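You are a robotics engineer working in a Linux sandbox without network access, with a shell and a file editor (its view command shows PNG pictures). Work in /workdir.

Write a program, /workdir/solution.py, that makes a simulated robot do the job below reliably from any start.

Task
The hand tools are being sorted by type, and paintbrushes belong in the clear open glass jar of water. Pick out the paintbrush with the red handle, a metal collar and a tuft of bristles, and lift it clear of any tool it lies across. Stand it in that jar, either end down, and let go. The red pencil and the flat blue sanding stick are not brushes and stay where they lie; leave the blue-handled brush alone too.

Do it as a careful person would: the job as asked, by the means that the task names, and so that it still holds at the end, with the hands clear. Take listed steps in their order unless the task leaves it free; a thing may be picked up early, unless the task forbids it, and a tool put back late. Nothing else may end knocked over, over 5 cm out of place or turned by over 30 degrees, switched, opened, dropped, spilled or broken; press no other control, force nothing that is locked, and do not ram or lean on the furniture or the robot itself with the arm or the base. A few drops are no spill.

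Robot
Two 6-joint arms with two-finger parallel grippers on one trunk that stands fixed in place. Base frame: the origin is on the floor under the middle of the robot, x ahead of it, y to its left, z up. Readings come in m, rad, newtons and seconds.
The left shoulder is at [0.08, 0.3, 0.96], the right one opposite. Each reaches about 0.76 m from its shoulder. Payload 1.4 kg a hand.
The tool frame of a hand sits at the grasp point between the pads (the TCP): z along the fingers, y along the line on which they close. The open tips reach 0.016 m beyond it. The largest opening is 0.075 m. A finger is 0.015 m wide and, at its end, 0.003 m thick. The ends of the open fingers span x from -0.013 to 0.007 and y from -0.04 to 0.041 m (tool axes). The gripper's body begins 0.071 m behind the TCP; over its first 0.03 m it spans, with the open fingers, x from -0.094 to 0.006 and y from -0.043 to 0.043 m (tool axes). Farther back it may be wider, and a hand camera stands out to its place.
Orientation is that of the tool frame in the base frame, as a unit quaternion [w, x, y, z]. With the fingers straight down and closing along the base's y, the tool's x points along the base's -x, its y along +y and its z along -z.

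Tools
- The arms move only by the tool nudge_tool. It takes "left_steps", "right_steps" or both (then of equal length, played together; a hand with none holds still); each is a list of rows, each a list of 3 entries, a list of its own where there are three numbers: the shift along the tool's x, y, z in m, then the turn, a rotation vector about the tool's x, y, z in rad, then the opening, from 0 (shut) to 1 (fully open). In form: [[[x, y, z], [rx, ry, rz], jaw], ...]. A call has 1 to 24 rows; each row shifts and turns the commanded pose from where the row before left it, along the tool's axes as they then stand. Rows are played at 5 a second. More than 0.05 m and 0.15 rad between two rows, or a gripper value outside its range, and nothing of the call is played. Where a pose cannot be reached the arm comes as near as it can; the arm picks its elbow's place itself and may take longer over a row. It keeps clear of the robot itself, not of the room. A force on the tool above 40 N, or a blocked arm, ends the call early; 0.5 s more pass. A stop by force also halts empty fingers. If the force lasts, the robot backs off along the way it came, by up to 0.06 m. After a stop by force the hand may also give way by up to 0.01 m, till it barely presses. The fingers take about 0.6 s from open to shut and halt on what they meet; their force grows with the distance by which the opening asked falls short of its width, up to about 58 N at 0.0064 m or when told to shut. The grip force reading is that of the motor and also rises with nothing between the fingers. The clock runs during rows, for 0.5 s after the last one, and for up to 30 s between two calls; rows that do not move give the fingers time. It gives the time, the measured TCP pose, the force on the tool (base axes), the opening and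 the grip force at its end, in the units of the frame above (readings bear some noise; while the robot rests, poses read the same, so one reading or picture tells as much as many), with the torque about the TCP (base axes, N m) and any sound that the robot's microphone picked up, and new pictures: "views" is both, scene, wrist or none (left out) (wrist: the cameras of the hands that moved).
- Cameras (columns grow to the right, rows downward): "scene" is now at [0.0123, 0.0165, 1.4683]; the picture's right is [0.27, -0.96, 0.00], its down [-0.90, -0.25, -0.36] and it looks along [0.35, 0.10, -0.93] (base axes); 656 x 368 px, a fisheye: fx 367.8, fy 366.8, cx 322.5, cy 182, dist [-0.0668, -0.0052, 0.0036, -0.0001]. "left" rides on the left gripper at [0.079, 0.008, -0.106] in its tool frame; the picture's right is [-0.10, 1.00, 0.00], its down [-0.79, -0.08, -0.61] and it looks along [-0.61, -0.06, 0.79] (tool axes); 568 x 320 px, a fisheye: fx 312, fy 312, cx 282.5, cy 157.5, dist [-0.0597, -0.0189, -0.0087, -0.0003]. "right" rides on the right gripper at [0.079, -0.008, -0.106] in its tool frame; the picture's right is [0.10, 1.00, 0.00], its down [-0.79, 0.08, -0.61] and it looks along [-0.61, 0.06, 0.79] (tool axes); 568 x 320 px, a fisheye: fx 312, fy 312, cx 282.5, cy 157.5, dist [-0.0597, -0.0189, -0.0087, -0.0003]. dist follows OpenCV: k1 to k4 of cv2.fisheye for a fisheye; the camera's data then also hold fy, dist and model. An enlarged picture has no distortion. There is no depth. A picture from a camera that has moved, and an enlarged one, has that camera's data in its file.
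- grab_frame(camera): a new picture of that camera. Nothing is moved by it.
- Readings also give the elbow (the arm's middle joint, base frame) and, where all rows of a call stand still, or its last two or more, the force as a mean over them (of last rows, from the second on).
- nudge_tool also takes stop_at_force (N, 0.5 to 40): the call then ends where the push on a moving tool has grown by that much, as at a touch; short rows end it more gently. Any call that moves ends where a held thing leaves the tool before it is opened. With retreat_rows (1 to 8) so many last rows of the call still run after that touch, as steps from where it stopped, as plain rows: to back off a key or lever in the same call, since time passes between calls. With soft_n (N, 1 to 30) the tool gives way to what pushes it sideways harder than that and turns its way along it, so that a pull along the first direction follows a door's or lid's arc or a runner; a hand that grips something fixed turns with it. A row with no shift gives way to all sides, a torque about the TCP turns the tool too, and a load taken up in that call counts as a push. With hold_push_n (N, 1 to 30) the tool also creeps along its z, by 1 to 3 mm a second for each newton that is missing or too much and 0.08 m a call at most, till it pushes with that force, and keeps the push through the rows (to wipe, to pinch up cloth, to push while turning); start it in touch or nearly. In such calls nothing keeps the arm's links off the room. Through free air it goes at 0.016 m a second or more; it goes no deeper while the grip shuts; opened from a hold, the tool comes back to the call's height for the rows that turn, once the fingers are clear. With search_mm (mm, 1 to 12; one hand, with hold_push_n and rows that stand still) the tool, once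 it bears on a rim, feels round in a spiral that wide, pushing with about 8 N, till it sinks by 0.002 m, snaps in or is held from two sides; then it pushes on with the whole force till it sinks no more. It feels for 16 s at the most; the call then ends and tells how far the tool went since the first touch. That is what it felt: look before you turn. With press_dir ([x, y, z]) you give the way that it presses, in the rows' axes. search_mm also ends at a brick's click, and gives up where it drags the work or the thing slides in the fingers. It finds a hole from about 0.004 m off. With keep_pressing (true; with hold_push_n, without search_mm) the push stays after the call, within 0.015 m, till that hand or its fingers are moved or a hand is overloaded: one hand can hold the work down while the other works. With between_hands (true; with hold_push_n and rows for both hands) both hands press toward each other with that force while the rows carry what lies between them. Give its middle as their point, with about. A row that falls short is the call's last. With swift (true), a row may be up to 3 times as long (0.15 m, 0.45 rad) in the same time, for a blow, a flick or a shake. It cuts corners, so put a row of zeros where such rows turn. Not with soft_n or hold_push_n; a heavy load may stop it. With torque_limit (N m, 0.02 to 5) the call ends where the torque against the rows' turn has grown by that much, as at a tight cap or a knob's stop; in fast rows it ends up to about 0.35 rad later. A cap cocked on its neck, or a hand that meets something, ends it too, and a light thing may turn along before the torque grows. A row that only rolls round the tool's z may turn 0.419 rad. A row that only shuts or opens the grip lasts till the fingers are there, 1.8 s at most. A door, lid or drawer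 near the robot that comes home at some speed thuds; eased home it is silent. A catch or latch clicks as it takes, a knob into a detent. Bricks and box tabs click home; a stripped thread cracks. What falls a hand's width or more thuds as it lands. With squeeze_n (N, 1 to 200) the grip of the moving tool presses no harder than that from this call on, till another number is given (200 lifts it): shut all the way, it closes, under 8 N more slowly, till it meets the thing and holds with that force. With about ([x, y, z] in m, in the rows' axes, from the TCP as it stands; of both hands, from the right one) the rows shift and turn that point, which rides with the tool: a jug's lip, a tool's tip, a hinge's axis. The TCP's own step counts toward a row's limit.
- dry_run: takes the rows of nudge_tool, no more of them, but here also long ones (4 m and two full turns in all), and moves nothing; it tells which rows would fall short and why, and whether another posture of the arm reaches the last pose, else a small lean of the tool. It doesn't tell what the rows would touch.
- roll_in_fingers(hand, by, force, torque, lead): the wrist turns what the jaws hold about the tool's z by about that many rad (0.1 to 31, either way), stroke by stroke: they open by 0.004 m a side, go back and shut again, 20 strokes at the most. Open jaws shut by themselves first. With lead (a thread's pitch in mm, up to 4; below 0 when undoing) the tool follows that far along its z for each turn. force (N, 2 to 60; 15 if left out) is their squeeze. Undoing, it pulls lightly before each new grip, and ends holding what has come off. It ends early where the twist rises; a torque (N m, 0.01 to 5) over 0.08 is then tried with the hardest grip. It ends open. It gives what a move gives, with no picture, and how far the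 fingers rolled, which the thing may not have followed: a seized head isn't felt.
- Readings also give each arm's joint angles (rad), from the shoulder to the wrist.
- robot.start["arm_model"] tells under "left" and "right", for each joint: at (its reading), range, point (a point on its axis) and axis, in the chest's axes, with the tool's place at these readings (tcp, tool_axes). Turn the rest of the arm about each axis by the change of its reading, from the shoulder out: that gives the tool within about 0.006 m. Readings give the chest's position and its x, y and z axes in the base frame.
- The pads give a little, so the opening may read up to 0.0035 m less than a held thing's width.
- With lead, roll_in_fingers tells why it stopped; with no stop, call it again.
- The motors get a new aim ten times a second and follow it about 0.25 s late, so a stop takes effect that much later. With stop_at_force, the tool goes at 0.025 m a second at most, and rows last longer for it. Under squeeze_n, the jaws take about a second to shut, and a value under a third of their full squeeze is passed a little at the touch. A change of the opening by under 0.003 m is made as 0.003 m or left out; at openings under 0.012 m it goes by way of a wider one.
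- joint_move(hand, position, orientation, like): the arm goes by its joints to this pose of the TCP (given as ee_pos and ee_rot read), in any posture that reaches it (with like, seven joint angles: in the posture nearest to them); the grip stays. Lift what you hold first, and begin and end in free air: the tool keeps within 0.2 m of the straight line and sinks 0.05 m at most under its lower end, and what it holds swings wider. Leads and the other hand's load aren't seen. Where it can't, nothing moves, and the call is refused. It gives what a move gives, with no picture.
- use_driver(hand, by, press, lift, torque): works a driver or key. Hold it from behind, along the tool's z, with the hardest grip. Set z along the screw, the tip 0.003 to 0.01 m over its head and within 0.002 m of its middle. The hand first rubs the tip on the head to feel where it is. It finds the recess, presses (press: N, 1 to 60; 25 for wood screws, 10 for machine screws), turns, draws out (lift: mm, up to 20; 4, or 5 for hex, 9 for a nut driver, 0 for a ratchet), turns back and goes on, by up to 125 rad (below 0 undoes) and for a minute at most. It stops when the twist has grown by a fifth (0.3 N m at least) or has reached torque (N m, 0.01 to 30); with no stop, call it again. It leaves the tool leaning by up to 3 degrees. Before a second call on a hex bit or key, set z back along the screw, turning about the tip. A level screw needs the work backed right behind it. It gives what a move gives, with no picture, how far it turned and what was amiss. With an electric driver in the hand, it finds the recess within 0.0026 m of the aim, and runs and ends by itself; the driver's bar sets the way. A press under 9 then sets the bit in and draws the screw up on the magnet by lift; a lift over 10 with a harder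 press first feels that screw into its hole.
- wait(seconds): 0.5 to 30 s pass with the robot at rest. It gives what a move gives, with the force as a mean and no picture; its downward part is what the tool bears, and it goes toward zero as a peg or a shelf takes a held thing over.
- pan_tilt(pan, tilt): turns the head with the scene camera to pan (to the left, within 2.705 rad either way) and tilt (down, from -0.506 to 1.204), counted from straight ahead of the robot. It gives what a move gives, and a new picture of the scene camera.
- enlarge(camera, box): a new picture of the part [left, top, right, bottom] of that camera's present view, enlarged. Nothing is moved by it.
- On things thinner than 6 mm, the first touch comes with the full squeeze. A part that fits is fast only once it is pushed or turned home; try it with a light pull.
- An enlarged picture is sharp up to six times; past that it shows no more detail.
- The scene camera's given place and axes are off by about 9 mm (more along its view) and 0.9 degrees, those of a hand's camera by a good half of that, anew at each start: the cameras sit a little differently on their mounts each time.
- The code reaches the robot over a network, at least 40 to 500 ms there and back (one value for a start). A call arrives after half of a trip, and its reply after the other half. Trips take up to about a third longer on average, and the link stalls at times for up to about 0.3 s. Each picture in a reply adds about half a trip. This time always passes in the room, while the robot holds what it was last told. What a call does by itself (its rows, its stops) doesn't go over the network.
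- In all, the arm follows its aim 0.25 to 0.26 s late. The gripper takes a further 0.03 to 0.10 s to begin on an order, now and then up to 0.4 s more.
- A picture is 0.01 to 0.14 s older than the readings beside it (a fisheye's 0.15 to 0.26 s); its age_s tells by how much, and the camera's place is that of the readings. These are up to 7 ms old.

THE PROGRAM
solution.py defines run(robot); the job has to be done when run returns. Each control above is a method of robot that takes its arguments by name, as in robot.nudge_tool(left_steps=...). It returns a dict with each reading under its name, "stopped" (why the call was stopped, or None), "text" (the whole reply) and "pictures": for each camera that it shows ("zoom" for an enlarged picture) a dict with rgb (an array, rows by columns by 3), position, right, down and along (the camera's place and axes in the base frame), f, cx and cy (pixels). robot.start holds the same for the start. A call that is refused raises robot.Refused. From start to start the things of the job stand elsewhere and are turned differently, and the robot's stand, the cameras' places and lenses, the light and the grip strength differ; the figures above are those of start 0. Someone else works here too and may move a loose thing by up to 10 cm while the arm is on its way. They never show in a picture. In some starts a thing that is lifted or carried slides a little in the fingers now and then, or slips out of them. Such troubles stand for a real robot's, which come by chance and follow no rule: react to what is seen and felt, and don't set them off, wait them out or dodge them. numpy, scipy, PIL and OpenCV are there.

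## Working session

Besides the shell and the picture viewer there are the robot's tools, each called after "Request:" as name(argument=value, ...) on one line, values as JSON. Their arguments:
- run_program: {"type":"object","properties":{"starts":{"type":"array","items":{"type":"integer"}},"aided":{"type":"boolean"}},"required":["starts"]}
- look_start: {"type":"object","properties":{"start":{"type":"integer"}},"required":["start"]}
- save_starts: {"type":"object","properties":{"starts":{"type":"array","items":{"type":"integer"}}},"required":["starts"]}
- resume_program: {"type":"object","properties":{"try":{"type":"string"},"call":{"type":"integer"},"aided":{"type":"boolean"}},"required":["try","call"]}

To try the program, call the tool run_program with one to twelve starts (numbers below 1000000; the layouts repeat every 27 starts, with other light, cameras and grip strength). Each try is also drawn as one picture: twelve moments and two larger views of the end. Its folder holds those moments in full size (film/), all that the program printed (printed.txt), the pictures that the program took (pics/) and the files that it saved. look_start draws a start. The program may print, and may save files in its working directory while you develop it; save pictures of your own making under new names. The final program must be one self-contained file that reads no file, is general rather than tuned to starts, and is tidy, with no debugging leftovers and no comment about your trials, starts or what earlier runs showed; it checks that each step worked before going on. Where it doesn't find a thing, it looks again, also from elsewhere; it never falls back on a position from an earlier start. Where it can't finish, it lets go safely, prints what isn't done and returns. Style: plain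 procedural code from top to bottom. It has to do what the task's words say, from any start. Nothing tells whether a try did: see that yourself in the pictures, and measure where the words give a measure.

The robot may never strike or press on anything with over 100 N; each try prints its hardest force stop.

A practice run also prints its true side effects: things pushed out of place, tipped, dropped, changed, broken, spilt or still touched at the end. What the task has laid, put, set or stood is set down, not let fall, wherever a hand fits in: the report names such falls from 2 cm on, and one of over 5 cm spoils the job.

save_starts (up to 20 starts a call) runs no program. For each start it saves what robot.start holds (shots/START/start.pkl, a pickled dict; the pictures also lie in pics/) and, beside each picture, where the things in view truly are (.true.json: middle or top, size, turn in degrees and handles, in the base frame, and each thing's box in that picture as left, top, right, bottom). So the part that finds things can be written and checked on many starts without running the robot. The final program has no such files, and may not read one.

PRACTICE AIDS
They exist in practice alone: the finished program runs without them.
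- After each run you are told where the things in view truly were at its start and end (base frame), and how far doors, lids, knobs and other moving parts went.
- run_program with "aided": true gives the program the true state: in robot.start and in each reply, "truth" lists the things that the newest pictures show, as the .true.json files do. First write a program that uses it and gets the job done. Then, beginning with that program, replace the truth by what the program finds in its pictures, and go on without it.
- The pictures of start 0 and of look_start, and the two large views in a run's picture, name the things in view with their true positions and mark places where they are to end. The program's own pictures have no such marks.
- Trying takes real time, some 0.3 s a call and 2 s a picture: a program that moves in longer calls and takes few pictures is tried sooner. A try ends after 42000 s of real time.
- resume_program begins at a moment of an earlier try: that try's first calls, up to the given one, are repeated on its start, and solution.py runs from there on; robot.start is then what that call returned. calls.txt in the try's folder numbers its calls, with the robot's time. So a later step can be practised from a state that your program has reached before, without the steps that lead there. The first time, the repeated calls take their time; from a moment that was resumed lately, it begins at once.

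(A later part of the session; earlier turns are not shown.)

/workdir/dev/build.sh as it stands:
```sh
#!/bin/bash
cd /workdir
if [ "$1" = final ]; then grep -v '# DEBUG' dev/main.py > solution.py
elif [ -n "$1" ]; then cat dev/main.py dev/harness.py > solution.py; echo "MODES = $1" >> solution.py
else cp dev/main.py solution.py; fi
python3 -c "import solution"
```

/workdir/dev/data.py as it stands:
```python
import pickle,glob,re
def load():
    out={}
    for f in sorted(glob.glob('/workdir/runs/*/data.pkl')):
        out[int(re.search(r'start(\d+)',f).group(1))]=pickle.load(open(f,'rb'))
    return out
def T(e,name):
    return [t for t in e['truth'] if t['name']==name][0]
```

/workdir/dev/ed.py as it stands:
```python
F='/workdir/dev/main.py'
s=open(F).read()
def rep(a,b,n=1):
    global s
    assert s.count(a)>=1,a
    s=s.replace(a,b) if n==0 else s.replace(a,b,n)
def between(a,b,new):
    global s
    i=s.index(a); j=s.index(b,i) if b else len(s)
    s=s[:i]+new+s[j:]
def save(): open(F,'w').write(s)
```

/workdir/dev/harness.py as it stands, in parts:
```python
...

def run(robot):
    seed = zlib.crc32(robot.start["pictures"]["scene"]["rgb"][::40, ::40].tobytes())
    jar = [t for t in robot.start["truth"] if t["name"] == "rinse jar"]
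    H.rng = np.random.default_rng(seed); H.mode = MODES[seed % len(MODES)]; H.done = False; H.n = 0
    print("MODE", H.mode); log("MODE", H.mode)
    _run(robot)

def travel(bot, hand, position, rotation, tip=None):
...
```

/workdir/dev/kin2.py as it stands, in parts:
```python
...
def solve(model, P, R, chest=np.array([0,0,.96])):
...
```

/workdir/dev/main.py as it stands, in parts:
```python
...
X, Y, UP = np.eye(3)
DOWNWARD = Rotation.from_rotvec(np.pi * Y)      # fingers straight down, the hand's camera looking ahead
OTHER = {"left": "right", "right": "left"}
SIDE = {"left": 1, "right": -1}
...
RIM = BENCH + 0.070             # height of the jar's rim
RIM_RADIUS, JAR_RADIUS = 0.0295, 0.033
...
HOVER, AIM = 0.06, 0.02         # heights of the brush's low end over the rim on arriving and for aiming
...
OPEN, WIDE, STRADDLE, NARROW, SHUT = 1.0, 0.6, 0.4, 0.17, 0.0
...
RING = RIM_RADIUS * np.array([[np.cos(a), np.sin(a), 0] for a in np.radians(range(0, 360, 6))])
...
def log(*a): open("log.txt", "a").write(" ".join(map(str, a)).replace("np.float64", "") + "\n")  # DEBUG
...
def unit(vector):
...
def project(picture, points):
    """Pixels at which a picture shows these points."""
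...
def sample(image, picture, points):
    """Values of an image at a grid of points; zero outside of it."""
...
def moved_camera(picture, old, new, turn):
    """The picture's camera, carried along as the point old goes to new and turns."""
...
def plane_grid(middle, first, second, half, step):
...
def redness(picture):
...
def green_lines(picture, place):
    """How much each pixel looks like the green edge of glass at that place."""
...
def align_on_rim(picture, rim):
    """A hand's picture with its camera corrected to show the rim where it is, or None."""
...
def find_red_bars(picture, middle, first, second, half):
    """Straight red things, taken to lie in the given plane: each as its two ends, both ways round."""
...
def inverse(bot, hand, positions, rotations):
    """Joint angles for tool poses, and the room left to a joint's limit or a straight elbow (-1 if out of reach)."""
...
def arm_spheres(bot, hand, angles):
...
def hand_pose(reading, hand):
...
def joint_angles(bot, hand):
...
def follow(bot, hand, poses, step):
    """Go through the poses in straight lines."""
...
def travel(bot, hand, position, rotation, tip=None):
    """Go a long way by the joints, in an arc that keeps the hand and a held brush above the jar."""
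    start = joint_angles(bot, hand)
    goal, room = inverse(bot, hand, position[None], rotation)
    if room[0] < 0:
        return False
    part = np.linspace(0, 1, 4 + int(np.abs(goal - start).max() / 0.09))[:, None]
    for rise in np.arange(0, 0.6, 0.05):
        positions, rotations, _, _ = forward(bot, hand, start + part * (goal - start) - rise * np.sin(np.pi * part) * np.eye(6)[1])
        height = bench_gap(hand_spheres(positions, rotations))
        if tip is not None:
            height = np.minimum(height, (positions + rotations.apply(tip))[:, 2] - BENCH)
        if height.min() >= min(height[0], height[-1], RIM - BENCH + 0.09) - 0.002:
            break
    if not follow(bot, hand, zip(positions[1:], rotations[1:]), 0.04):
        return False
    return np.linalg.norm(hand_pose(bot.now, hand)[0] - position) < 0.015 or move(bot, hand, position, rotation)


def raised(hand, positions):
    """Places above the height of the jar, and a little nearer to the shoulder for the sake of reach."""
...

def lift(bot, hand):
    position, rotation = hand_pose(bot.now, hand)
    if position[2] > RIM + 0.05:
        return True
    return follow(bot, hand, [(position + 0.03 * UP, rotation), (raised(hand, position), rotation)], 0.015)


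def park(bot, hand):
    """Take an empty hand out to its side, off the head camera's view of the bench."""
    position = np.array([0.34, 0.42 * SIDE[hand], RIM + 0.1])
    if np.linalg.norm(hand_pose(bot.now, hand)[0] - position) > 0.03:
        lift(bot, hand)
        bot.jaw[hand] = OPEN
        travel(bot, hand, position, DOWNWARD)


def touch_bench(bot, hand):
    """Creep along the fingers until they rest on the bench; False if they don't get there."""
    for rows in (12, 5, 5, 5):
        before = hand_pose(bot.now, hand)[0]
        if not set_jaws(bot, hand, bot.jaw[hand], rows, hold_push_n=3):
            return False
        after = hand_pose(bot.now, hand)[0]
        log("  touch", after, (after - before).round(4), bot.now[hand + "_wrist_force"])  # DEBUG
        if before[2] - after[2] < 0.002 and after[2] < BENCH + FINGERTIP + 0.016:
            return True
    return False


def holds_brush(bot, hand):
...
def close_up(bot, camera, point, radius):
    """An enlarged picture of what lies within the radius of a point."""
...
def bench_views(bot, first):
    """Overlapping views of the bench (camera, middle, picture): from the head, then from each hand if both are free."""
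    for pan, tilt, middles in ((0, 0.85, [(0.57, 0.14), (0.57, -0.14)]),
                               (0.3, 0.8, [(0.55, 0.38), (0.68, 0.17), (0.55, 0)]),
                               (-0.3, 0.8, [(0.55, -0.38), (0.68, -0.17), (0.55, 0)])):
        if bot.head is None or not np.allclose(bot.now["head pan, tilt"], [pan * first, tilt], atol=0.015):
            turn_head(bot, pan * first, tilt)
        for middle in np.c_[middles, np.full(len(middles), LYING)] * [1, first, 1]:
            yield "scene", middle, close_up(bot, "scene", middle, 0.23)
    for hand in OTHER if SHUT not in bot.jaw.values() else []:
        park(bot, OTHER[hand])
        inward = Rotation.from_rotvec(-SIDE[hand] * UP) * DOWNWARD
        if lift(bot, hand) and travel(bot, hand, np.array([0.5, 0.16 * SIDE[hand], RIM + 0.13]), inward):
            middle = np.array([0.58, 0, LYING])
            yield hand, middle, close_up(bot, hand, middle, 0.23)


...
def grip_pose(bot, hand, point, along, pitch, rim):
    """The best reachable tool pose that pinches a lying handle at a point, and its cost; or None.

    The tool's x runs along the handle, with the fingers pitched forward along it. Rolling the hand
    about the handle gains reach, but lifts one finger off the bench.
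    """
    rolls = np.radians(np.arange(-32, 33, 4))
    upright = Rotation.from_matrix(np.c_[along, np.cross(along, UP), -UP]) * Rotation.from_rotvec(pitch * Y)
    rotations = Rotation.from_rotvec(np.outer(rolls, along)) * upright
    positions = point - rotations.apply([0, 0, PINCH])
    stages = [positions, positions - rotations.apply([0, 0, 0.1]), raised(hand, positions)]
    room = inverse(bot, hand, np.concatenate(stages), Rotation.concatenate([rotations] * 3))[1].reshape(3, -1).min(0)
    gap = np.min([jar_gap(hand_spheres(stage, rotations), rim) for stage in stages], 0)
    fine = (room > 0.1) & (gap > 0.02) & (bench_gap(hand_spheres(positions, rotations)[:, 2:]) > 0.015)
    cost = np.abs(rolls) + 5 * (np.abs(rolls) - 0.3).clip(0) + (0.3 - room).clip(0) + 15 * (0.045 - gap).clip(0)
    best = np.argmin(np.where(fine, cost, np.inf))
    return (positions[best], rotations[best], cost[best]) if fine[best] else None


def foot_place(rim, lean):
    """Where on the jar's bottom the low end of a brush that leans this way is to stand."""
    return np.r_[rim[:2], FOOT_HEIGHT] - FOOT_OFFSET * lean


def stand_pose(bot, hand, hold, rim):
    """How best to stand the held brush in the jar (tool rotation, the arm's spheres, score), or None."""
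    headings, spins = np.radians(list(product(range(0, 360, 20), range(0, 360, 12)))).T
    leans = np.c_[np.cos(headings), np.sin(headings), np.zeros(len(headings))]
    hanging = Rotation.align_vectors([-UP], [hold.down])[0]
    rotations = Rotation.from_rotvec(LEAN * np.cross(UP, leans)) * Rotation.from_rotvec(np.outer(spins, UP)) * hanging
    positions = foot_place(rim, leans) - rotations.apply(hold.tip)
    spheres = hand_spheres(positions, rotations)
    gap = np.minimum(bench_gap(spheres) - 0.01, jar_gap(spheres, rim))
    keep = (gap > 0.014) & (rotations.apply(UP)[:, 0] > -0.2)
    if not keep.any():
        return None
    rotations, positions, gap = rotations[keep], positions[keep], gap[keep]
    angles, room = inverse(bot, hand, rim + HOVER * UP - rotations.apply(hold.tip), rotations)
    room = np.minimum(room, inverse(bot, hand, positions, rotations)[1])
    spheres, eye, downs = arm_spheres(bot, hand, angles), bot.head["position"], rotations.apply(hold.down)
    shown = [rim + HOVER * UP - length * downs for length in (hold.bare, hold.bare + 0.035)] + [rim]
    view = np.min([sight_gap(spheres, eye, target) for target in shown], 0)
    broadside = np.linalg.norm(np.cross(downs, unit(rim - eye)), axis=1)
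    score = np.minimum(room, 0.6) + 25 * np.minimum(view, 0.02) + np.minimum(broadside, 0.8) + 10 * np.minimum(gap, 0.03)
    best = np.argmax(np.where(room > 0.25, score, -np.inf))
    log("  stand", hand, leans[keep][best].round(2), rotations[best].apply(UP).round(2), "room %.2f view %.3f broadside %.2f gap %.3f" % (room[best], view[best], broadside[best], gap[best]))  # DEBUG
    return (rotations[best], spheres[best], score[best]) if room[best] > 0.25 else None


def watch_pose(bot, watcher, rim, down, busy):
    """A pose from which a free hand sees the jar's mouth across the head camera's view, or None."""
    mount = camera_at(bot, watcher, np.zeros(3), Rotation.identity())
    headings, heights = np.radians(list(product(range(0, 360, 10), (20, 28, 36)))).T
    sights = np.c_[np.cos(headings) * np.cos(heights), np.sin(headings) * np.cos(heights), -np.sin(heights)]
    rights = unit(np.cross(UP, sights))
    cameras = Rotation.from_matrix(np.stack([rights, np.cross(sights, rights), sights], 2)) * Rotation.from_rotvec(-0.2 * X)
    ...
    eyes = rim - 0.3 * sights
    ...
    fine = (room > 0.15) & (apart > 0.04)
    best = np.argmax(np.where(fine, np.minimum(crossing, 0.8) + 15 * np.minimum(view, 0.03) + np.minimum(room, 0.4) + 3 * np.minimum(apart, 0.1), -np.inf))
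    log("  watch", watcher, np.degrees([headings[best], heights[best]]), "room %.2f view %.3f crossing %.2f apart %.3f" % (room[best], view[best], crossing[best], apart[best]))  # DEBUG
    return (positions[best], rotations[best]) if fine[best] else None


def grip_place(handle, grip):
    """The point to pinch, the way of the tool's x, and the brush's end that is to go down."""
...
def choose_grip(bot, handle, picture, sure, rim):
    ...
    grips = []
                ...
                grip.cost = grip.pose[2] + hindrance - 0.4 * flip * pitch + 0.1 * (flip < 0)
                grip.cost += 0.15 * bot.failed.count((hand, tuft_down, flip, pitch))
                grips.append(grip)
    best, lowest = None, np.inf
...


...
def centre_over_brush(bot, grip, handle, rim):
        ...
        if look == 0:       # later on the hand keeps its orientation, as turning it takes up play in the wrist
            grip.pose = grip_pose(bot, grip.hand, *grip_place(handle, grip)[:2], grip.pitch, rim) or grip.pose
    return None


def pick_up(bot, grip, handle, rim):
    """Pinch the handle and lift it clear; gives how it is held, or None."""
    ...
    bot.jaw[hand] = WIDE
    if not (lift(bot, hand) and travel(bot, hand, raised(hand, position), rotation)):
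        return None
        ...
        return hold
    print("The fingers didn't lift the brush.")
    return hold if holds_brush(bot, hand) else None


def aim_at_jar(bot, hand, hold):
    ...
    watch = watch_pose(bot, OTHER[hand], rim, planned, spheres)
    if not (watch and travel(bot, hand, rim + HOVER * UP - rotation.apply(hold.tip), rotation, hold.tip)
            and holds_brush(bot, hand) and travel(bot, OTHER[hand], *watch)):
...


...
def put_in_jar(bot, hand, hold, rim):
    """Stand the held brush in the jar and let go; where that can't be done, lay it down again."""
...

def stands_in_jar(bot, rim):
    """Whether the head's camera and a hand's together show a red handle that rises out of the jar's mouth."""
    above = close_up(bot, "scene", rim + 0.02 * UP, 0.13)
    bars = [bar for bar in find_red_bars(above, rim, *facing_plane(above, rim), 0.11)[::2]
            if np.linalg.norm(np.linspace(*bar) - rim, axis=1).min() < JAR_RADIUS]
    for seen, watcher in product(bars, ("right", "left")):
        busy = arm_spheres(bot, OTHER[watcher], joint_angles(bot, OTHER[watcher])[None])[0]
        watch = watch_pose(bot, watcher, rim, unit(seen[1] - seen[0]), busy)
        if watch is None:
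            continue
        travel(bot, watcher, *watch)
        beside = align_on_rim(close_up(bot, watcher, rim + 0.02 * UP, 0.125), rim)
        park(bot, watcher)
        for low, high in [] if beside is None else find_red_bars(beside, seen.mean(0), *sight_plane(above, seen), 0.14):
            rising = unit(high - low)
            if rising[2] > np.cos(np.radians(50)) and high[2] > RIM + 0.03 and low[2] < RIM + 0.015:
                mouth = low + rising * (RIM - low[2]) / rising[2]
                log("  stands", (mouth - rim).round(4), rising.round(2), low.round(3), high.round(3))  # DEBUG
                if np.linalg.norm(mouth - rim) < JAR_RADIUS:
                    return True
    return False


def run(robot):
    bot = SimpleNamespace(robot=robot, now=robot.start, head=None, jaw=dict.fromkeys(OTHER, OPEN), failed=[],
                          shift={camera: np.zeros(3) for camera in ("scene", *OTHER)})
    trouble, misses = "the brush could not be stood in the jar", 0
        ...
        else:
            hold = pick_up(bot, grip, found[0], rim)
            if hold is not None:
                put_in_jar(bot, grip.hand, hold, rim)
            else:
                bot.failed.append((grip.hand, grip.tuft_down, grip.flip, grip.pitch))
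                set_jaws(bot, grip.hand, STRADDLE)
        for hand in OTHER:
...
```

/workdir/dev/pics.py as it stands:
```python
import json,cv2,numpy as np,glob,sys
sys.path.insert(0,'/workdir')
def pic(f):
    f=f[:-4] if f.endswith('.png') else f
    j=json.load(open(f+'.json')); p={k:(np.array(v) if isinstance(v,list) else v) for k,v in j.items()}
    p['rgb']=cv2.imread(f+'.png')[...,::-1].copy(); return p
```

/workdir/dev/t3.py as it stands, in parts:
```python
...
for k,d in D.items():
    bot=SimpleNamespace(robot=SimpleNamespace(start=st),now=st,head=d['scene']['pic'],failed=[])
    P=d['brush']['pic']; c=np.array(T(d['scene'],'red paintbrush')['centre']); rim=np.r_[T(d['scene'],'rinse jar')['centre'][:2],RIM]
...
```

```bash
cd /workdir/dev; cat > t8.py <<'E'
from pics import *; from solution import *; import solution as S, re, pickle, os
jar={}
for k in range(27):
    t=json.load(open(f'/workdir/shots/{k}/pics/000_scene.true.json')); t=t if isinstance(t,list) else t.get('things',t)
    j=[a for a in t if a['name']=='rinse jar']
    if j: jar[k]=np.r_[j[0]['centre'][:2],RIM]
known={13:(0.685,-0.021),14:(0.594,-0.176),15:(0.628,-0.044),16:(0.521,-0.148),17:(0.525,-0.174),18:(0.586,-0.053),19:(0.56,-0.011),20:(0.523,-0.125),21:(0.526,-0.171),22:(0.625,-0.192),23:(0.5,-0.055),24:(0.616,-0.04),25:(0.489,-0.172),26:(0.506,-0.183),0:(0.549,-0.056),1:(0.47,-0.061),2:(0.675,-0.086),3:(0.506,-0.091),4:(0.481,-0.055),5:(0.589,-0.162),6:(0.553,-0.217),7:(0.508,0.01),8:(0.551,-0.137),9:(0.474,-0.151),10:(0.536,-0.093),11:(0.618,-0.084),12:(0.466,-0.135)}
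jar={k:np.r_[v,RIM] for k,v in known.items()}
items=[]
for d in sorted(glob.glob('/workdir/runs/0*')):
    if int(os.path.basename(d)[:3])<8: continue
    k=int(d.split('start')[1]); rim=jar[k%27]; last=None
    for f in sorted(glob.glob(d+'/pics/*_zoom.json')):
        if 'true' in f: continue
        j=json.load(open(f)); pos=np.array(j['position']); v=rim-pos
        if pos[2]<1.2 and 0.22<np.linalg.norm(v)<0.38 and j['along'][2]>-0.66 and unit(v)@j['along']>0.93:
            if last is None or np.linalg.norm(pos-last)>0.01: items.append((f[:-5],rim)); last=pos
print(len(items)); pickle.dump(items,open('beside.pkl','wb'))
E
python3 t8.py; nproc
cat > t9.py <<'E'
from pics import *; from solution import *; import solution as S, pickle,sys
from multiprocessing import Pool
L=[]; S.log=lambda *a:L.append(a)
def one(a):
    i,(f,rim)=a; p=pic(f); rng=np.random.default_rng(i); res=[]
    for n in range(3):
        r=rim+(n>0)*np.r_[rng.uniform(-0.03,0.03,2),0]
        al=align_on_rim(p,r)
        res.append((project(al,r) if al else np.full(2,np.nan),L[-1][1],L[-1][2],None if al is None else project(al,r+RING)))
    return res
if __name__=='__main__':
    items=pickle.load(open('beside.pkl','rb'))
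    with Pool(4) as P: R=P.map(one,list(enumerate(items)))
    pickle.dump(R,open(sys.argv[1],'wb'))
    tiles=[]
    for (f,rim),res in zip(items,R):
        px=np.array([r[0] for r in res]); sp=np.ptp(px,axis=0).max()
        if not sp<2.5: print(f[14:],px.round().tolist(),[float(r[1]) for r in res],res[0][2])
    sc=np.array([[r[1] for r in res] for res in R]); print(np.percentile(sc,[0,2,10,50,100]))
E
time python3 t9.py old.pkl
```

```text
94
2
008_start48/pics/056_zoom [[277.0, 199.0], [272.0, 199.0], [277.0, 199.0]] [0.51, 0.52, 0.49] [ 0.72  1.25  0.63  1.12 -0.77]
008_start52/pics/039_zoom [[293.0, 151.0], [293.0, 151.0], [290.0, 151.0]] [0.57, 0.53, 0.48] [ 0.6   0.35 -0.74  0.12 -0.78]
009_start48/pics/035_zoom [[271.0, 178.0], [271.0, 178.0], [268.0, 178.0]] [0.55, 0.57, 0.48] [ 1.    1.15 -1.44  0.43 -0.31]
009_start48/pics/062_zoom [[324.0, 246.0], [331.0, 246.0], [331.0, 246.0]] [0.46, 0.39, 0.39] [ 0.64  1.14  0.42  1.07 -1.09]
009_start54/pics/060_zoom [[291.0, 259.0], [284.0, 260.0], [292.0, 259.0]] [0.59, 0.45, 0.57] [-0.04  1.74  0.44  0.48 -0.18]
009_start56/pics/066_zoom [[271.0, 234.0], [277.0, 235.0], [271.0, 234.0]] [0.71, 0.63, 0.72] [ 0.4  -0.86  1.53  0.12  0.24]
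009_start58/pics/069_zoom [[267.0, 275.0], [274.0, 273.0], [267.0, 275.0]] [0.48, 0.41, 0.5] [-0.6   1.43  1.52  1.72 -1.07]
010_start57/pics/063_zoom [[249.0, 242.0], [249.0, 241.0], [252.0, 242.0]] [0.48, 0.46, 0.44] [ 0.51 -0.93  0.93  0.49  0.82]
011_start60/pics/185_zoom [[313.0, 281.0], [313.0, 281.0], [310.0, 281.0]] [0.46, 0.47, 0.45] [-0.06  1.22 -0.5   1.26  1.15]
011_start63/pics/107_zoom [[256.0, 194.0], [256.0, 194.0], [248.0, 194.0]] [0.55, 0.57, 0.4] [-0.43 -0.43  1.86  0.39  1.11]
011_start64/pics/111_zoom [[288.0, 258.0], [nan, nan], [288.0, 258.0]] [0.4, 0.33, 0.41] [-1.39  2.98  2.14  1.44  0.56]
011_start65/pics/077_zoom [[273.0, 151.0], [266.0, 149.0], [272.0, 151.0]] [0.59, 0.43, 0.59] [ 0.34 -0.17  1.14 -0.1  -1.28]
011_start65/pics/145_zoom [[330.0, 134.0], [330.0, 134.0], [333.0, 133.0]] [0.63, 0.62, 0.6] [ 0.47 -0.13  0.72 -0.2  -1.24]
012_start73/pics/038_zoom [[316.0, 210.0], [316.0, 210.0], [318.0, 220.0]] [0.56, 0.57, 0.53] [ 0.3   1.47 -1.24  0.81 -0.16]
012_start73/pics/062_zoom [[291.0, 281.0], [295.0, 280.0], [291.0, 281.0]] [0.49, 0.47, 0.49] [ 0.44  1.5  -0.28  1.06 -0.77]
012_start74/pics/062_zoom [[271.0, 246.0], [279.0, 244.0], [271.0, 246.0]] [0.42, 0.33, 0.42] [ 0.48  1.14  0.91  1.09 -1.51]
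012_start75/pics/036_zoom [[260.0, 176.0], [261.0, 176.0], [266.0, 176.0]] [0.47, 0.48, 0.38] [ 0.73  0.43  1.36  0.88 -0.49]
012_start77/pics/062_zoom [[283.0, 270.0], [283.0, 270.0], [290.0, 269.0]] [0.53, 0.51, 0.5] [-0.13  1.28  0.5   0.97 -0.29]
012_start79/pics/070_zoom [[271.0, 264.0], [271.0, 264.0], [267.0, 264.0]] [0.54, 0.54, 0.55] [-0.22  0.97  0.9   0.46 -0.98]
013_start84/pics/036_zoom [[292.0, 165.0], [295.0, 165.0], [296.0, 165.0]] [0.62, 0.6, 0.57] [ 0.72 -0.17 -1.01  0.18  1.5 ]
013_start85/pics/060_zoom [[297.0, 268.0], [293.0, 268.0], [297.0, 268.0]] [0.55, 0.52, 0.51] [-1.34  0.84  0.11  1.21  0.14]
013_start88/pics/063_zoom [[285.0, 242.0], [285.0, 241.0], [293.0, 242.0]] [0.54, 0.55, 0.47] [ 0.67  0.85  1.66  0.45 -0.65]
013_start89/pics/048_zoom [[318.0, 170.0], [329.0, 169.0], [317.0, 171.0]] [0.46, 0.39, 0.43] [ 0.25 -0.05  2.17  0.91  1.04]
014_start91/pics/075_zoom [[231.0, 325.0], [305.0, 222.0], [231.0, 325.0]] [0.52, 0.5, 0.52] [ 3.84  5.74 -0.1  -2.84 -0.08]
014_start93/pics/074_zoom [[298.0, 247.0], [290.0, 247.0], [292.0, 247.0]] [0.52, 0.43, 0.43] [-0.68  1.27  2.31  0.01  1.38]
014_start95/pics/169_zoom [[241.0, 267.0], [241.0, 267.0], [241.0, 276.0]] [0.42, 0.42, 0.42] [2.58 3.76 0.17 2.39 0.5 ]
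[0.33   0.3962 0.44   0.55   0.78  ]
real	0m38.506s
user	1m15.568s
sys	0m0.635s
```

```bash
cd /workdir/dev; python3 - <<'E'
from ed import *
between('def find_rim(','def find_red_bars','''def match_ring(lines, picture, ring, middle, first, second, half):
    """The place in a plane at which a ring of points best covers the lines, and how well (0 to 1)."""
    grid = plane_grid(middle, first, second, half + 0.035, 0.001)
    kernel = np.zeros((71, 71), np.float32)
    np.add.at(kernel, tuple(np.rint([second, first] @ ring.T * 1000).astype(int) + 35), 1 / len(ring))
    score = cv2.filter2D(sample(lines, picture, grid), -1, kernel)[35:-35, 35:-35]
    best = np.unravel_index(score.argmax(), score.shape)
    return grid[35:-35, 35:-35][best], score[best]


def find_rim(picture, around, half):
    """The likeliest middle of the jar's rim near a place, and how clear it is."""
    return match_ring(green_lines(picture, around), picture, RING, np.r_[around[:2], RIM], X, Y, half)


def facing_plane(picture, point):
    """Axes of the plane through a point that faces the camera."""
    sight = unit(point - picture["position"])
    side = unit(np.cross(sight, UP))
    return side, np.cross(side, sight)


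def align_on_rim(picture, rim):
    """A hand's picture with its camera corrected to show the rim where it is, or None."""
    lines, sight = green_lines(picture, rim), unit(rim - picture["position"])
    side, upward = facing_plane(picture, rim)
    shifts, tilts = 0.01 * np.array([side, upward, sight]), 0.05 * np.array([side, np.cross(UP, side)])

    def cost(fit):      # the rim is a line round a blank middle, and isn't far from its expected size and tilt
        ring = Rotation.from_rotvec(fit[3:] @ tilts).apply(RING)
        outer, inner = sample(lines, picture, rim + fit[:3] @ shifts + [ring, 0.6 * ring]).mean(1)
        return 0.003 * fit[2] ** 2 + 0.008 * fit[3:] @ fit[3:] - outer + 0.5 * inner

    guesses = []
    for depth, pitch in product((-4, -2, 0, 2, 4), (-2, -1, 0, 1, 2)):
        ring = Rotation.from_rotvec(pitch * tilts[0]).apply(RING)
        middle = match_ring(lines, picture, ring, rim + depth * shifts[2], side, upward, 0.07)[0]
        guesses.append(np.r_[np.linalg.solve(shifts.T, middle - rim), pitch, 0])
    simplex = np.r_[[np.zeros(5)], np.diag([0.1, 0.1, 0.7, 0.5, 0.5])]
    fits = [minimize(cost, guess, method="Nelder-Mead", options={"initial_simplex": guess + simplex, "xatol": 0.02})
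            for guess in sorted(guesses, key=cost)[:6]]
    best = min(fits, key=lambda fit: fit.fun)
    log("  align", np.round(-best.fun, 2), best.x.round(2))  # DEBUG
    if best.fun > -0.33:
        return None
    return moved_camera(picture, rim + best.x[:3] @ shifts, rim, Rotation.from_rotvec(-best.x[3:] @ tilts))


''')
between('def facing_plane(picture, point):\n    sight','def measure_held_brush','')
save()
E
./build.sh; time python3 t9.py new.pkl; python3 - <<'E'
import pickle,numpy as np
items=pickle.load(open('beside.pkl','rb')); O=pickle.load(open('old.pkl','rb')); N=pickle.load(open('new.pkl','rb'))
for (f,r),o,n in zip(items,O,N):
    if np.abs(o[0][0]-n[0][0]).max()>2.5: print(f[14:],o[0][0].round(),n[0][0].round(),o[0][1],n[0][1],n[0][2])
E
```

```text
008_start48/pics/056_zoom [[272.0, 199.0], [272.0, 199.0], [277.0, 199.0]] [0.57, 0.58, 0.54] [ 0.9   1.15 -1.92 -0.28 -0.27]
011_start60/pics/158_zoom [[273.0, 262.0], [274.0, 262.0], [271.0, 262.0]] [0.46, 0.46, 0.46] [0.08 0.69 1.23 0.25 1.01]
012_start71/pics/036_zoom [[285.0, 178.0], [285.0, 178.0], [285.0, 186.0]] [0.51, 0.51, 0.5] [-0.17  0.98  0.85  1.01  0.03]
012_start73/pics/062_zoom [[295.0, 276.0], [300.0, 275.0], [295.0, 276.0]] [0.58, 0.58, 0.58] [ 0.27  1.3   1.44 -0.55  0.03]
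012_start78/pics/036_zoom [[326.0, 176.0], [331.0, 173.0], [331.0, 174.0]] [0.61, 0.62, 0.62] [-0.86  0.47  0.36  0.61  0.68]
[0.43  0.46  0.491 0.61  0.87 ]
008_start45/pics/034_zoom [332. 193.] [333. 188.] 0.64 0.79 [ 0.1   0.71  1.15 -0.74 -0.08]
008_start48/pics/056_zoom [277. 199.] [272. 199.] 0.51 0.57 [ 0.9   1.15 -1.92 -0.28 -0.27]
008_start51/pics/036_zoom [289. 198.] [291. 195.] 0.62 0.63 [-0.11  0.95  0.79  0.37  1.77]
009_start54/pics/034_zoom [303. 202.] [304. 197.] 0.58 0.78 [ 0.05  1.37  1.65 -1.29 -0.24]
009_start54/pics/060_zoom [291. 259.] [291. 256.] 0.59 0.73 [-0.02  1.58  1.19 -1.01 -0.46]
009_start57/pics/086_zoom [264. 227.] [261. 227.] 0.47 0.6 [ 0.57 -1.03  2.27  0.89  1.35]
009_start58/pics/069_zoom [267. 275.] [270. 270.] 0.48 0.57 [-0.82  1.22  3.41 -0.06 -0.34]
011_start61/pics/039_zoom [271. 186.] [270. 183.] 0.63 0.75 [ 0.42  0.9   1.06 -1.14 -0.05]
011_start65/pics/077_zoom [273. 151.] [273. 146.] 0.59 0.62 [ 0.33 -0.42  2.06 -1.95 -1.  ]
011_start65/pics/145_zoom [330. 134.] [332. 129.] 0.63 0.67 [ 0.38 -0.36  1.71 -1.35 -0.07]
011_start66/pics/057_zoom [294. 215.] [299. 214.] 0.44 0.65 [-0.98 -2.02  3.69 -0.64  0.73]
012_start72/pics/063_zoom [248. 269.] [248. 264.] 0.49 0.66 [ 0.98  0.71  1.78 -0.87 -0.24]
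012_start73/pics/062_zoom [291. 281.] [295. 276.] 0.49 0.58 [ 0.27  1.3   1.44 -0.55  0.03]
012_start79/pics/070_zoom [271. 264.] [267. 263.] 0.54 0.6 [-0.03  0.99  2.39  0.74 -0.9 ]
013_start81/pics/049_zoom [302. 172.] [300. 168.] 0.61 0.76 [ 0.09  0.81  0.85 -1.25 -0.49]
013_start82/pics/079_zoom [272. 212.] [277. 209.] 0.56 0.65 [-0.53 -2.1   3.32 -1.04  0.86]
013_start84/pics/036_zoom [292. 165.] [296. 164.] 0.62 0.62 [ 0.59 -0.25  0.33  1.02  1.44]
013_start84/pics/060_zoom [255. 241.] [260. 242.] 0.46 0.56 [ 0.86 -0.16  3.47  1.71 -0.26]
013_start85/pics/060_zoom [297. 268.] [294. 264.] 0.55 0.68 [-1.23  0.66  0.93 -0.38 -0.75]
013_start88/pics/036_zoom [323. 168.] [318. 165.] 0.53 0.59 [ 0.93  0.14  2.73 -0.25 -0.7 ]
014_start91/pics/075_zoom [231. 325.] [305. 221.] 0.52 0.55 [-0.52 -0.13  2.17  0.82  0.62]
014_start93/pics/074_zoom [298. 247.] [299. 244.] 0.52 0.6 [-0.69  1.1   2.95 -1.49  1.3 ]
014_start95/pics/169_zoom [241. 267.] [241. 263.] 0.42 0.48 [2.71 3.67 1.19 1.08 0.43]
real	0m30.097s
user	0m58.569s
sys	0m0.560s
```

```bash
cd /workdir/dev; python3 - <<'E'
import pickle,numpy as np,cv2
items=pickle.load(open('beside.pkl','rb')); O=pickle.load(open('old.pkl','rb')); N=pickle.load(open('new.pkl','rb'))
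T=[]
for (f,r),o,n in zip(items,O,N):
    if np.abs(o[0][0]-n[0][0]).max()>4:
        im=cv2.resize(cv2.imread(f+'.png'),None,fx=2,fy=2,interpolation=cv2.INTER_CUBIC)
        for q in o[0][3][::2]: cv2.circle(im,tuple((2*q+.5).round().astype(int).tolist()),1,(255,0,0),-1)
        for q in n[0][3][::2]: cv2.circle(im,tuple((2*q+.5).round().astype(int).tolist()),1,(0,0,255),-1)
        c=(2*n[0][0]).astype(int); T.append(im[c[1]-110:c[1]+90,c[0]-160:c[0]+160])
T=T[:12]; cv2.imwrite('/workdir/m.png',np.vstack([np.hstack(T[i:i+4]) for i in (0,4,8)]))
E
```

```text
(no output)
```

View /workdir/m.png

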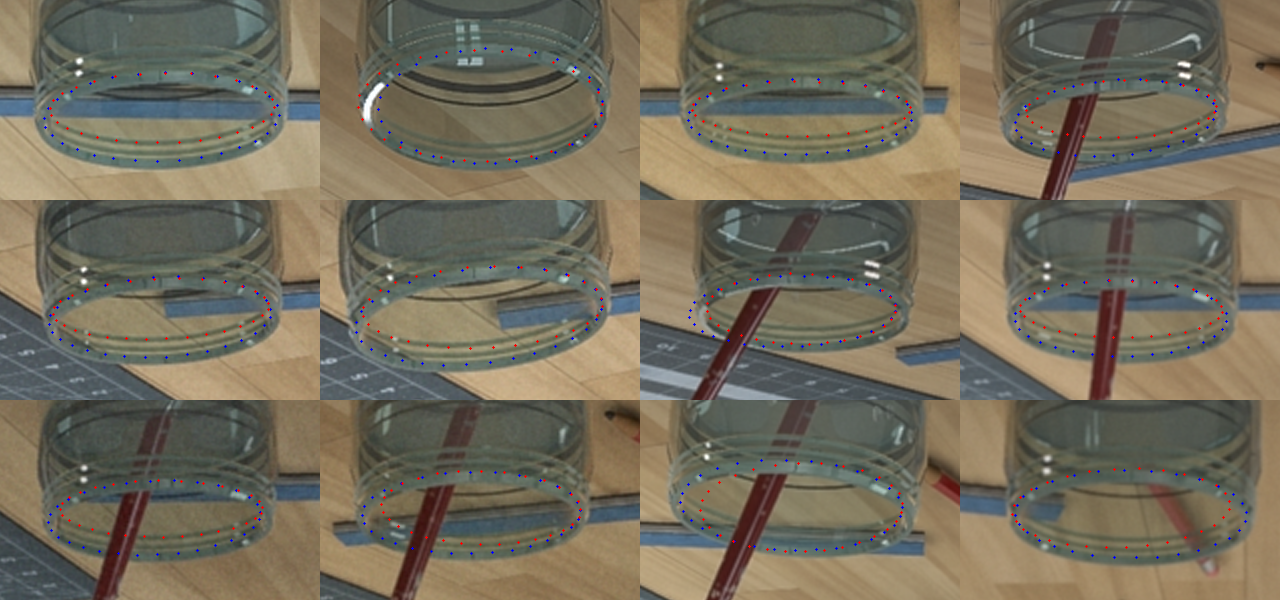

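```bash
cd /workdir/dev; python3 - <<'E'
from ed import *
rep('return 0.003 * fit[2] ** 2 + 0.008 * fit[3:] @ fit[3:] - outer + 0.5 * inner','return 0.008 * fit[2:] @ fit[2:] - outer + max(0, inner - 0.1)')
save()
E
./build.sh; python3 t9.py new.pkl; cat > t10.py <<'E'
import pickle,numpy as np,cv2
items=pickle.load(open('beside.pkl','rb')); O=pickle.load(open('old.pkl','rb')); N=pickle.load(open('new.pkl','rb'))
T=[]
for (f,r),o,n in zip(items,O,N):
  for k in range(3):
    if np.abs(o[0][0]-n[k][0]).max()>3.5:
        print(f[14:],k,o[0][0].round(),n[k][0].round(),o[0][1],n[k][1],n[k][2])
        im=cv2.resize(cv2.imread(f+'.png'),None,fx=2,fy=2,interpolation=cv2.INTER_CUBIC)
        for q in o[0][3][::2]: cv2.circle(im,tuple((2*q+.5).round().astype(int).tolist()),1,(255,0,0),-1)
        for q in n[k][3][::2]: cv2.circle(im,tuple((2*q+.5).round().astype(int).tolist()),1,(0,0,255),-1)
        c=(2*n[k][0]).astype(int); T.append(im[c[1]-110:c[1]+90,c[0]-160:c[0]+160])
T=(T+[T[0]*0]*12)[:12]; cv2.imwrite('/workdir/m.png',np.vstack([np.hstack(T[i:i+4]) for i in (0,4,8)]))
E
python3 t10.py
```

```text
008_start48/pics/056_zoom [[277.0, 199.0], [272.0, 199.0], [277.0, 199.0]] [0.51, 0.52, 0.49] [ 0.72  1.25  0.65  1.12 -0.78]
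009_start56/pics/066_zoom [[271.0, 234.0], [277.0, 235.0], [271.0, 234.0]] [0.71, 0.63, 0.72] [ 0.4  -0.87  1.51  0.07  0.24]
009_start58/pics/041_zoom [[310.0, 180.0], [311.0, 180.0], [312.0, 179.0]] [0.55, 0.55, 0.53] [-0.06  1.1   0.22  1.26 -0.88]
009_start58/pics/069_zoom [[267.0, 275.0], [262.0, 275.0], [267.0, 275.0]] [0.48, 0.41, 0.5] [-0.6   1.43  1.5   1.69 -1.05]
010_start57/pics/063_zoom [[249.0, 242.0], [249.0, 242.0], [252.0, 242.0]] [0.48, 0.46, 0.44] [ 0.51 -0.93  0.92  0.49  0.92]
011_start60/pics/185_zoom [[313.0, 281.0], [314.0, 281.0], [310.0, 281.0]] [0.46, 0.47, 0.45] [-0.06  1.22 -0.58  1.2   1.12]
011_start65/pics/145_zoom [[330.0, 134.0], [330.0, 134.0], [333.0, 133.0]] [0.63, 0.62, 0.6] [ 0.47 -0.13  0.73 -0.18 -1.24]
012_start73/pics/038_zoom [[316.0, 210.0], [316.0, 210.0], [318.0, 220.0]] [0.56, 0.57, 0.53] [ 0.3   1.47 -1.24  0.79 -0.15]
012_start73/pics/062_zoom [[291.0, 281.0], [295.0, 280.0], [291.0, 281.0]] [0.49, 0.47, 0.49] [ 0.45  1.52 -0.09  1.07 -0.67]
012_start77/pics/062_zoom [[283.0, 270.0], [283.0, 270.0], [290.0, 269.0]] [0.53, 0.51, 0.5] [-0.14  1.28  0.47  0.93 -0.32]
012_start79/pics/070_zoom [[271.0, 264.0], [271.0, 264.0], [267.0, 264.0]] [0.54, 0.54, 0.55] [-0.23  0.97  0.94  0.48 -1.03]
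013_start84/pics/036_zoom [[292.0, 165.0], [295.0, 165.0], [296.0, 165.0]] [0.62, 0.6, 0.57] [ 0.73 -0.18 -0.97  0.25  1.46]
014_start95/pics/169_zoom [[241.0, 268.0], [241.0, 267.0], [241.0, 277.0]] [0.42, 0.42, 0.42] [2.62 3.81 0.51 2.63 0.52]
[0.37 0.41 0.45 0.55 0.78]
008_start48/pics/056_zoom 1 [277. 199.] [272. 199.] 0.51 0.52 [ 1.17  1.64 -1.04 -0.14 -0.36]
009_start56/pics/066_zoom 1 [271. 234.] [277. 235.] 0.71 0.63 [-0.16  0.33  0.93 -0.63  1.18]
009_start58/pics/069_zoom 1 [267. 275.] [262. 275.] 0.48 0.41 [-0.08  2.4   0.95  0.54 -1.17]
011_start66/pics/057_zoom 0 [294. 215.] [299. 215.] 0.44 0.47 [-0.96 -1.94  2.85 -0.78  0.69]
011_start66/pics/057_zoom 1 [294. 215.] [299. 214.] 0.44 0.45 [ 2.77 -1.74  3.2  -0.73  0.8 ]
011_start66/pics/057_zoom 2 [294. 215.] [299. 215.] 0.44 0.45 [-2.7  -1.73  3.16 -0.88  0.66]
012_start73/pics/038_zoom 2 [316. 210.] [318. 220.] 0.56 0.53 [ 0.87  0.95  0.52 -2.66 -0.41]
012_start73/pics/062_zoom 1 [291. 281.] [295. 280.] 0.49 0.47 [ 2.06  0.81 -0.2   1.51 -0.43]
012_start77/pics/062_zoom 2 [283. 270.] [290. 269.] 0.53 0.5 [ 0.17  2.04 -0.43  0.06 -0.37]
013_start84/pics/036_zoom 2 [292. 165.] [296. 165.] 0.62 0.57 [-1.59 -0.97 -1.35  0.76  1.34]
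014_start91/pics/075_zoom 0 [231. 325.] [304. 222.] 0.52 0.49 [-0.43 -0.09  1.02  0.3   0.44]
014_start91/pics/075_zoom 1 [231. 325.] [305. 222.] 0.52 0.5 [-1.94 -0.82 -0.18  0.57  0.57]
014_start91/pics/075_zoom 2 [231. 325.] [304. 222.] 0.52 0.49 [-0.16 -0.02  1.18  0.31  0.41]
014_start95/pics/169_zoom 2 [241. 267.] [241. 277.] 0.42 0.42 [ 1.18  4.22  2.22 -0.39  0.54]
```

View /workdir/m.png

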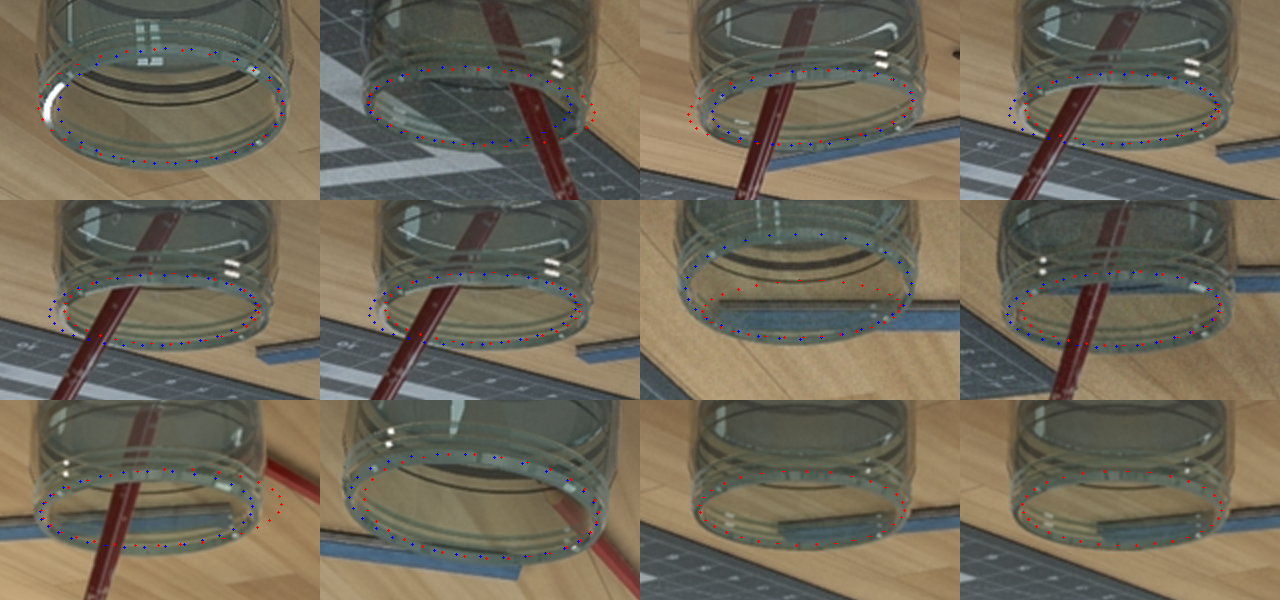

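```bash
cd /workdir/dev; python3 - <<'E'
from ed import *
between('def lift(','def touch_bench','''def lift(bot, hand):
    """Draw a low hand back along its fingers and up over the height of the jar; False if it stays low."""
    for step in (0.015, 0.05, 0.05):        # a stretched arm needs a long first step to come back within reach
        position, rotation = hand_pose(bot.now, hand)
        if position[2] > RIM + 0.035:
            return True
        back = position - rotation.apply([0, 0, 0.04])
        follow(bot, hand, [(back, rotation), (raised(hand, back), rotation)], step)
    return hand_pose(bot.now, hand)[0][2] > RIM + 0.035


def park(bot, hand):
    """Take an empty hand out to its side, off the head camera's view of the bench."""
    position = np.array([0.34, 0.42 * SIDE[hand], RIM + 0.1])
    if np.linalg.norm(hand_pose(bot.now, hand)[0] - position) > 0.03 and lift(bot, hand):
        bot.jaw[hand] = OPEN
        travel(bot, hand, position, DOWNWARD)


''')
rep('''    start = joint_angles(bot, hand)
    goal, room = inverse(bot, hand, position[None], rotation)
    if room[0] < 0:
        return False
''','''    goal, room = inverse(bot, hand, position[None], rotation)
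    if room[0] < 0 or not lift(bot, hand):
        return False
    start = joint_angles(bot, hand)
''')
rep('if lift(bot, hand) and travel(bot, hand, np.array([0.5, 0.16','if travel(bot, hand, np.array([0.5, 0.16')
rep('if not (lift(bot, hand) and travel(bot, hand, raised(hand, position), rotation)):','if not travel(bot, hand, raised(hand, position), rotation):')
rep('''    cost = np.abs(rolls) + 5 * (np.abs(rolls) - 0.3).clip(0) + (0.3 - room).clip(0) + 15 * (0.045 - gap).clip(0)
''','''    cost = (np.interp(np.abs(rolls), [0, 0.3, 0.6], [0, 0.3, 2.1]) + np.interp(room, [0.1, 0.2, 0.3], [0.8, 0.1, 0])
            + np.interp(gap, [0.02, 0.045], [0.4, 0]))
''')
rep('''            grip.pose = grip_pose(bot, grip.hand, *grip_place(handle, grip)[:2], grip.pitch, rim) or grip.pose
''','''            place, along, _ = grip_place(handle, grip)
            grip.pose = grip_pose(bot, grip.hand, place, along, grip.pitch, rim + place - point) or grip.pose
''')
rep('''    print("The fingers didn't lift the brush.")
    return hold if holds_brush(bot, hand) else None
''','''    print("The fingers didn't lift the brush.")
    return None
''')
between('def stands_in_jar(','def run(','''def stands_in_jar(bot, rim):
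    """Whether the head sees red in the jar's mouth, and a hand's camera a red handle that rises out of it."""
    above = close_up(bot, "scene", rim, 0.1)
    if sample(redness(above), above, rim + np.linspace(0, 1, 30)[:, None, None] * RING).max() < 0.33:
        return False
    for watcher in ("right", "left"):
        busy = arm_spheres(bot, OTHER[watcher], joint_angles(bot, OTHER[watcher])[None])[0]
        watch = watch_pose(bot, watcher, rim, -UP, busy)
        if watch is None:
            continue
        travel(bot, watcher, *watch)
        beside = align_on_rim(close_up(bot, watcher, rim + 0.02 * UP, 0.125), rim)
        park(bot, watcher)
        for low, high in [] if beside is None else find_red_bars(beside, rim, *facing_plane(beside, rim), 0.12):
            if low[2] < RIM + 0.01 < high[2] and high[2] - low[2] > 0.045:
                mouth = low + (high - low) * (RIM - low[2]) / (high[2] - low[2])
                log("  stands", (mouth - rim).round(4), low.round(3), high.round(3))  # DEBUG
                if np.linalg.norm(mouth - rim) < JAR_RADIUS:
                    return True
    return False


''')
rep('''def foot_place(''','''def times_tried(bot, rotations):
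    """How often a hand has been at the jar in each of these rotations, or in one much like it."""
    return sum((rotations * tried.inv()).magnitude() < 0.3 for tried in bot.tried_rotations)


def foot_place(''')
rep('''    best = np.argmax(np.where(room > 0.25, score, -np.inf))''','''    best = np.argmax(np.where(room > 0.25, score - 0.2 * times_tried(bot, rotations), -np.inf))''')
rep('''    best = np.argmax(np.where(fine, np.minimum(crossing, 0.8) + 15 * np.minimum(view, 0.03) + np.minimum(room, 0.4) + 3 * np.minimum(apart, 0.1), -np.inf))
''','''    score = np.minimum(crossing, 0.8) + 15 * np.minimum(view, 0.03) + np.minimum(room, 0.4) + 3 * np.minimum(apart, 0.1)
    best = np.argmax(np.where(fine, score - 0.2 * times_tried(bot, rotations), -np.inf))
''')
rep('''    if not (watch and travel(bot, hand, rim + HOVER''','''    bot.tried_rotations += [rotation, watch[1]] if watch else [rotation]
    if not (watch and travel(bot, hand, rim + HOVER''')
rep('bot.failed.count(','bot.tried_grips.count(')
rep('''jaw=dict.fromkeys(OTHER, OPEN), failed=[],
                          shift={camera: np.zeros(3) for camera in ("scene", *OTHER)})''','''jaw=dict.fromkeys(OTHER, OPEN),
                          shift={camera: np.zeros(3) for camera in OTHER}, tried_grips=[], tried_rotations=[])''')
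rep('''            hold = pick_up(bot, grip, found[0], rim)
            if hold is not None:
                put_in_jar(bot, grip.hand, hold, rim)
            else:
                bot.failed.append((grip.hand, grip.tuft_down, grip.flip, grip.pitch))
''','''            bot.tried_grips.append((grip.hand, grip.tuft_down, grip.flip, grip.pitch))
            hold = pick_up(bot, grip, found[0], rim)
            if hold is not None:
                put_in_jar(bot, grip.hand, hold, rim)
            else:
''')
save()
E
sed -i 's/failed=\[\]/tried_grips=[],tried_rotations=[]/' t3.py; ./build.sh; python3 t3.py | cut -c1-110; grep -v "move\|bar \|  stand \|tips" ../runs/014_start91/log.txt | cut -c1-210 | sed -n 12,60p
```

```text
28 [0.57  0.098] [ 0.47  -0.061] left True 1 20.0 0.09 0.13 [ 0.065 -0.342 -0.937] 2.7s left [0.94 0.34 0.  ] 
29 [0.62  0.148] [ 0.675 -0.086] left True 1 20.0 0.28 0.13 [ 0.268 -0.335 -0.903] 2.6s left [0.17 0.98 0.  ] 
30 [0.62  0.098] [ 0.506 -0.091] left True 1 20.0 0.99 0.13 [ 0.32  -0.343 -0.883] 2.6s left [0.77 0.64 0.  ] 
31 [0.62  0.148] [ 0.481 -0.055] left True 1 20.0 0.21 0.13 [ 0.201 -0.339 -0.919] 2.7s left [0.94 0.34 0.  ] 
32 [0.62  0.148] [ 0.589 -0.162] left True 1 20.0 0.34 0.13 [ 0.257 -0.344 -0.903] 2.7s left [0.17 0.98 0.  ] 
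33 [0.57  0.098] [ 0.553 -0.217] left True 1 20.0 0.1 0.13 [ 0.061 -0.343 -0.937] 2.7s left [0.5  0.87 0.  ] [
34 [0.62  0.148] [0.508 0.01 ] left True 1 20.0 0.36 0.13 [ 0.259 -0.342 -0.903] 2.5s left [0.94 0.34 0.  ] [ 
35 [0.57  0.148] [ 0.551 -0.137] left True 1 20.0 0.07 0.13 [ 0.069 -0.341 -0.937] 2.5s left [0.5  0.87 0.  ] 
36 [0.57  0.098] [ 0.474 -0.151] left True 1 20.0 0.13 0.13 [ 0.07  -0.341 -0.937] 2.6s left [0.77 0.64 0.  ] 
38 [0.62  0.098] [ 0.618 -0.084] left True 1 20.0 0.65 0.13 [ 0.319 -0.344 -0.883] 2.6s left [0.17 0.98 0.  ] 
39 [0.57  0.098] [ 0.466 -0.135] left True 1 20.0 0.07 0.13 [ 0.069 -0.341 -0.937] 2.5s left [0.77 0.64 0.  ] 
40 [0.62  0.098] [ 0.685 -0.021] left True 1 20.0 0.28 0.13 [ 0.265 -0.338 -0.903] 2.5s left [0.17 0.98 0.  ] 
  rim [ 0.531 -0.1    0.87 ] 0.87
  watch right [70. 20.] room 0.59 view 0.061 crossing 0.83 apart 0.172
FAKE drop 0.0
  rim [ 0.531 -0.1    0.87 ] 0.88
grip {'hand': 'left', 'tuft_down': False, 'flip': 1, 'pitch': (-0.17453292519943295), 'length': 0.12, 'sure': True, 'cost': (0.7761170304453315)} 0.5563038603655583
  track [[0.6155, 0.0433, 0.807], [0.561, -0.0051, 0.807]] (False, True) ((13.25), (15.0), 0.18) [ 0.014 -0.009  0.   ]
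  track [[0.624, 0.0549, 0.807], [0.556, -0.0049, 0.807]] (False, False) ((13.0), (15.0), 0.15) [-0.005   0.0001  0.    ]
  track [[0.6239, 0.0568, 0.807], [0.5533, -0.0053, 0.807]] (False, False) ((13.0), (15.0), 0.13) [-0.0054 -0.0028  0.    ]
  touch [0.5629 0.014  0.8264] [ 0.0009 -0.0061 -0.0109] [-6.2, 4.6, 5.4]
  touch [0.5629 0.0138 0.8261] [ 0.     -0.0002 -0.0003] [-6.3, 5.3, 5.4]
  track [[0.6231, 0.0606, 0.8151], [0.5573, 0.0026, 0.8151]] (False, False) ((13.0), (14.0), 0.07) [-0.0005  0.004   0.    ]
  between [-0.0008  0.0007  0.0123]
  shut 0.0054 [0.5637 0.0123 0.8234] [-0.001  0.     0.008]
  rim [ 0.531 -0.1    0.87 ] 0.89
  watch right [50. 20.] room 1.01 view 0.044 crossing 0.86 apart 0.106
  rim [ 0.531 -0.1    0.87 ] 0.88
  align 0.52 [ 3.76  6.    0.48 -2.88 -0.06]
  rim [ 0.531 -0.1    0.87 ] 0.88
  watch right [50. 20.] room 1.01 view 0.044 crossing 0.86 apart 0.106
  rim [ 0.531 -0.1    0.87 ] 0.89
  align 0.51 [ 4.    5.9   0.3  -2.86 -0.09]
  rim [ 0.531 -0.1    0.87 ] 0.87
  watch right [50. 20.] room 1.01 view 0.044 crossing 0.86 apart 0.106
  rim [ 0.531 -0.1    0.87 ] 0.89
  align 0.54 [-0.44  0.25  1.72  0.18  0.29]
  rim [ 0.5076 -0.0854  0.87  ] 0.86
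  align 0.53 [2.48 0.28 1.91 0.23 0.24]
  held_in_jar 0.56 0.5 [(0.1614), (0.0015)]
  held_in_jar 0.56 0.49 [(0.1674), (0.0078)]
  held_in_jar 0.56 0.51 [(0.1697), (0.0106)]
  lowered [('red paintbrush', [0.552, -0.1, 0.885], [0.805, 0.966]), ('rinse jar', [0.536, -0.093, 0.836], [0.8, 0.872])]
  rim [ 0.531 -0.1    0.87 ] 0.81
  watch right [40. 20.] room 0.94 view 0.087 crossing 0.84 apart 0.513
  align 0.5 [-0.69  0.13  1.91  0.13  0.7 ]
  stands [ 0.0224 -0.0094  0.    ] [ 0.59 -0.22  0.78] [ 0.546 -0.106  0.86 ] [ 0.581 -0.12   0.907]
```

```bash
cd /workdir; dev/build.sh '["lift","carry","hover"]'
```

```text
(no output)
```

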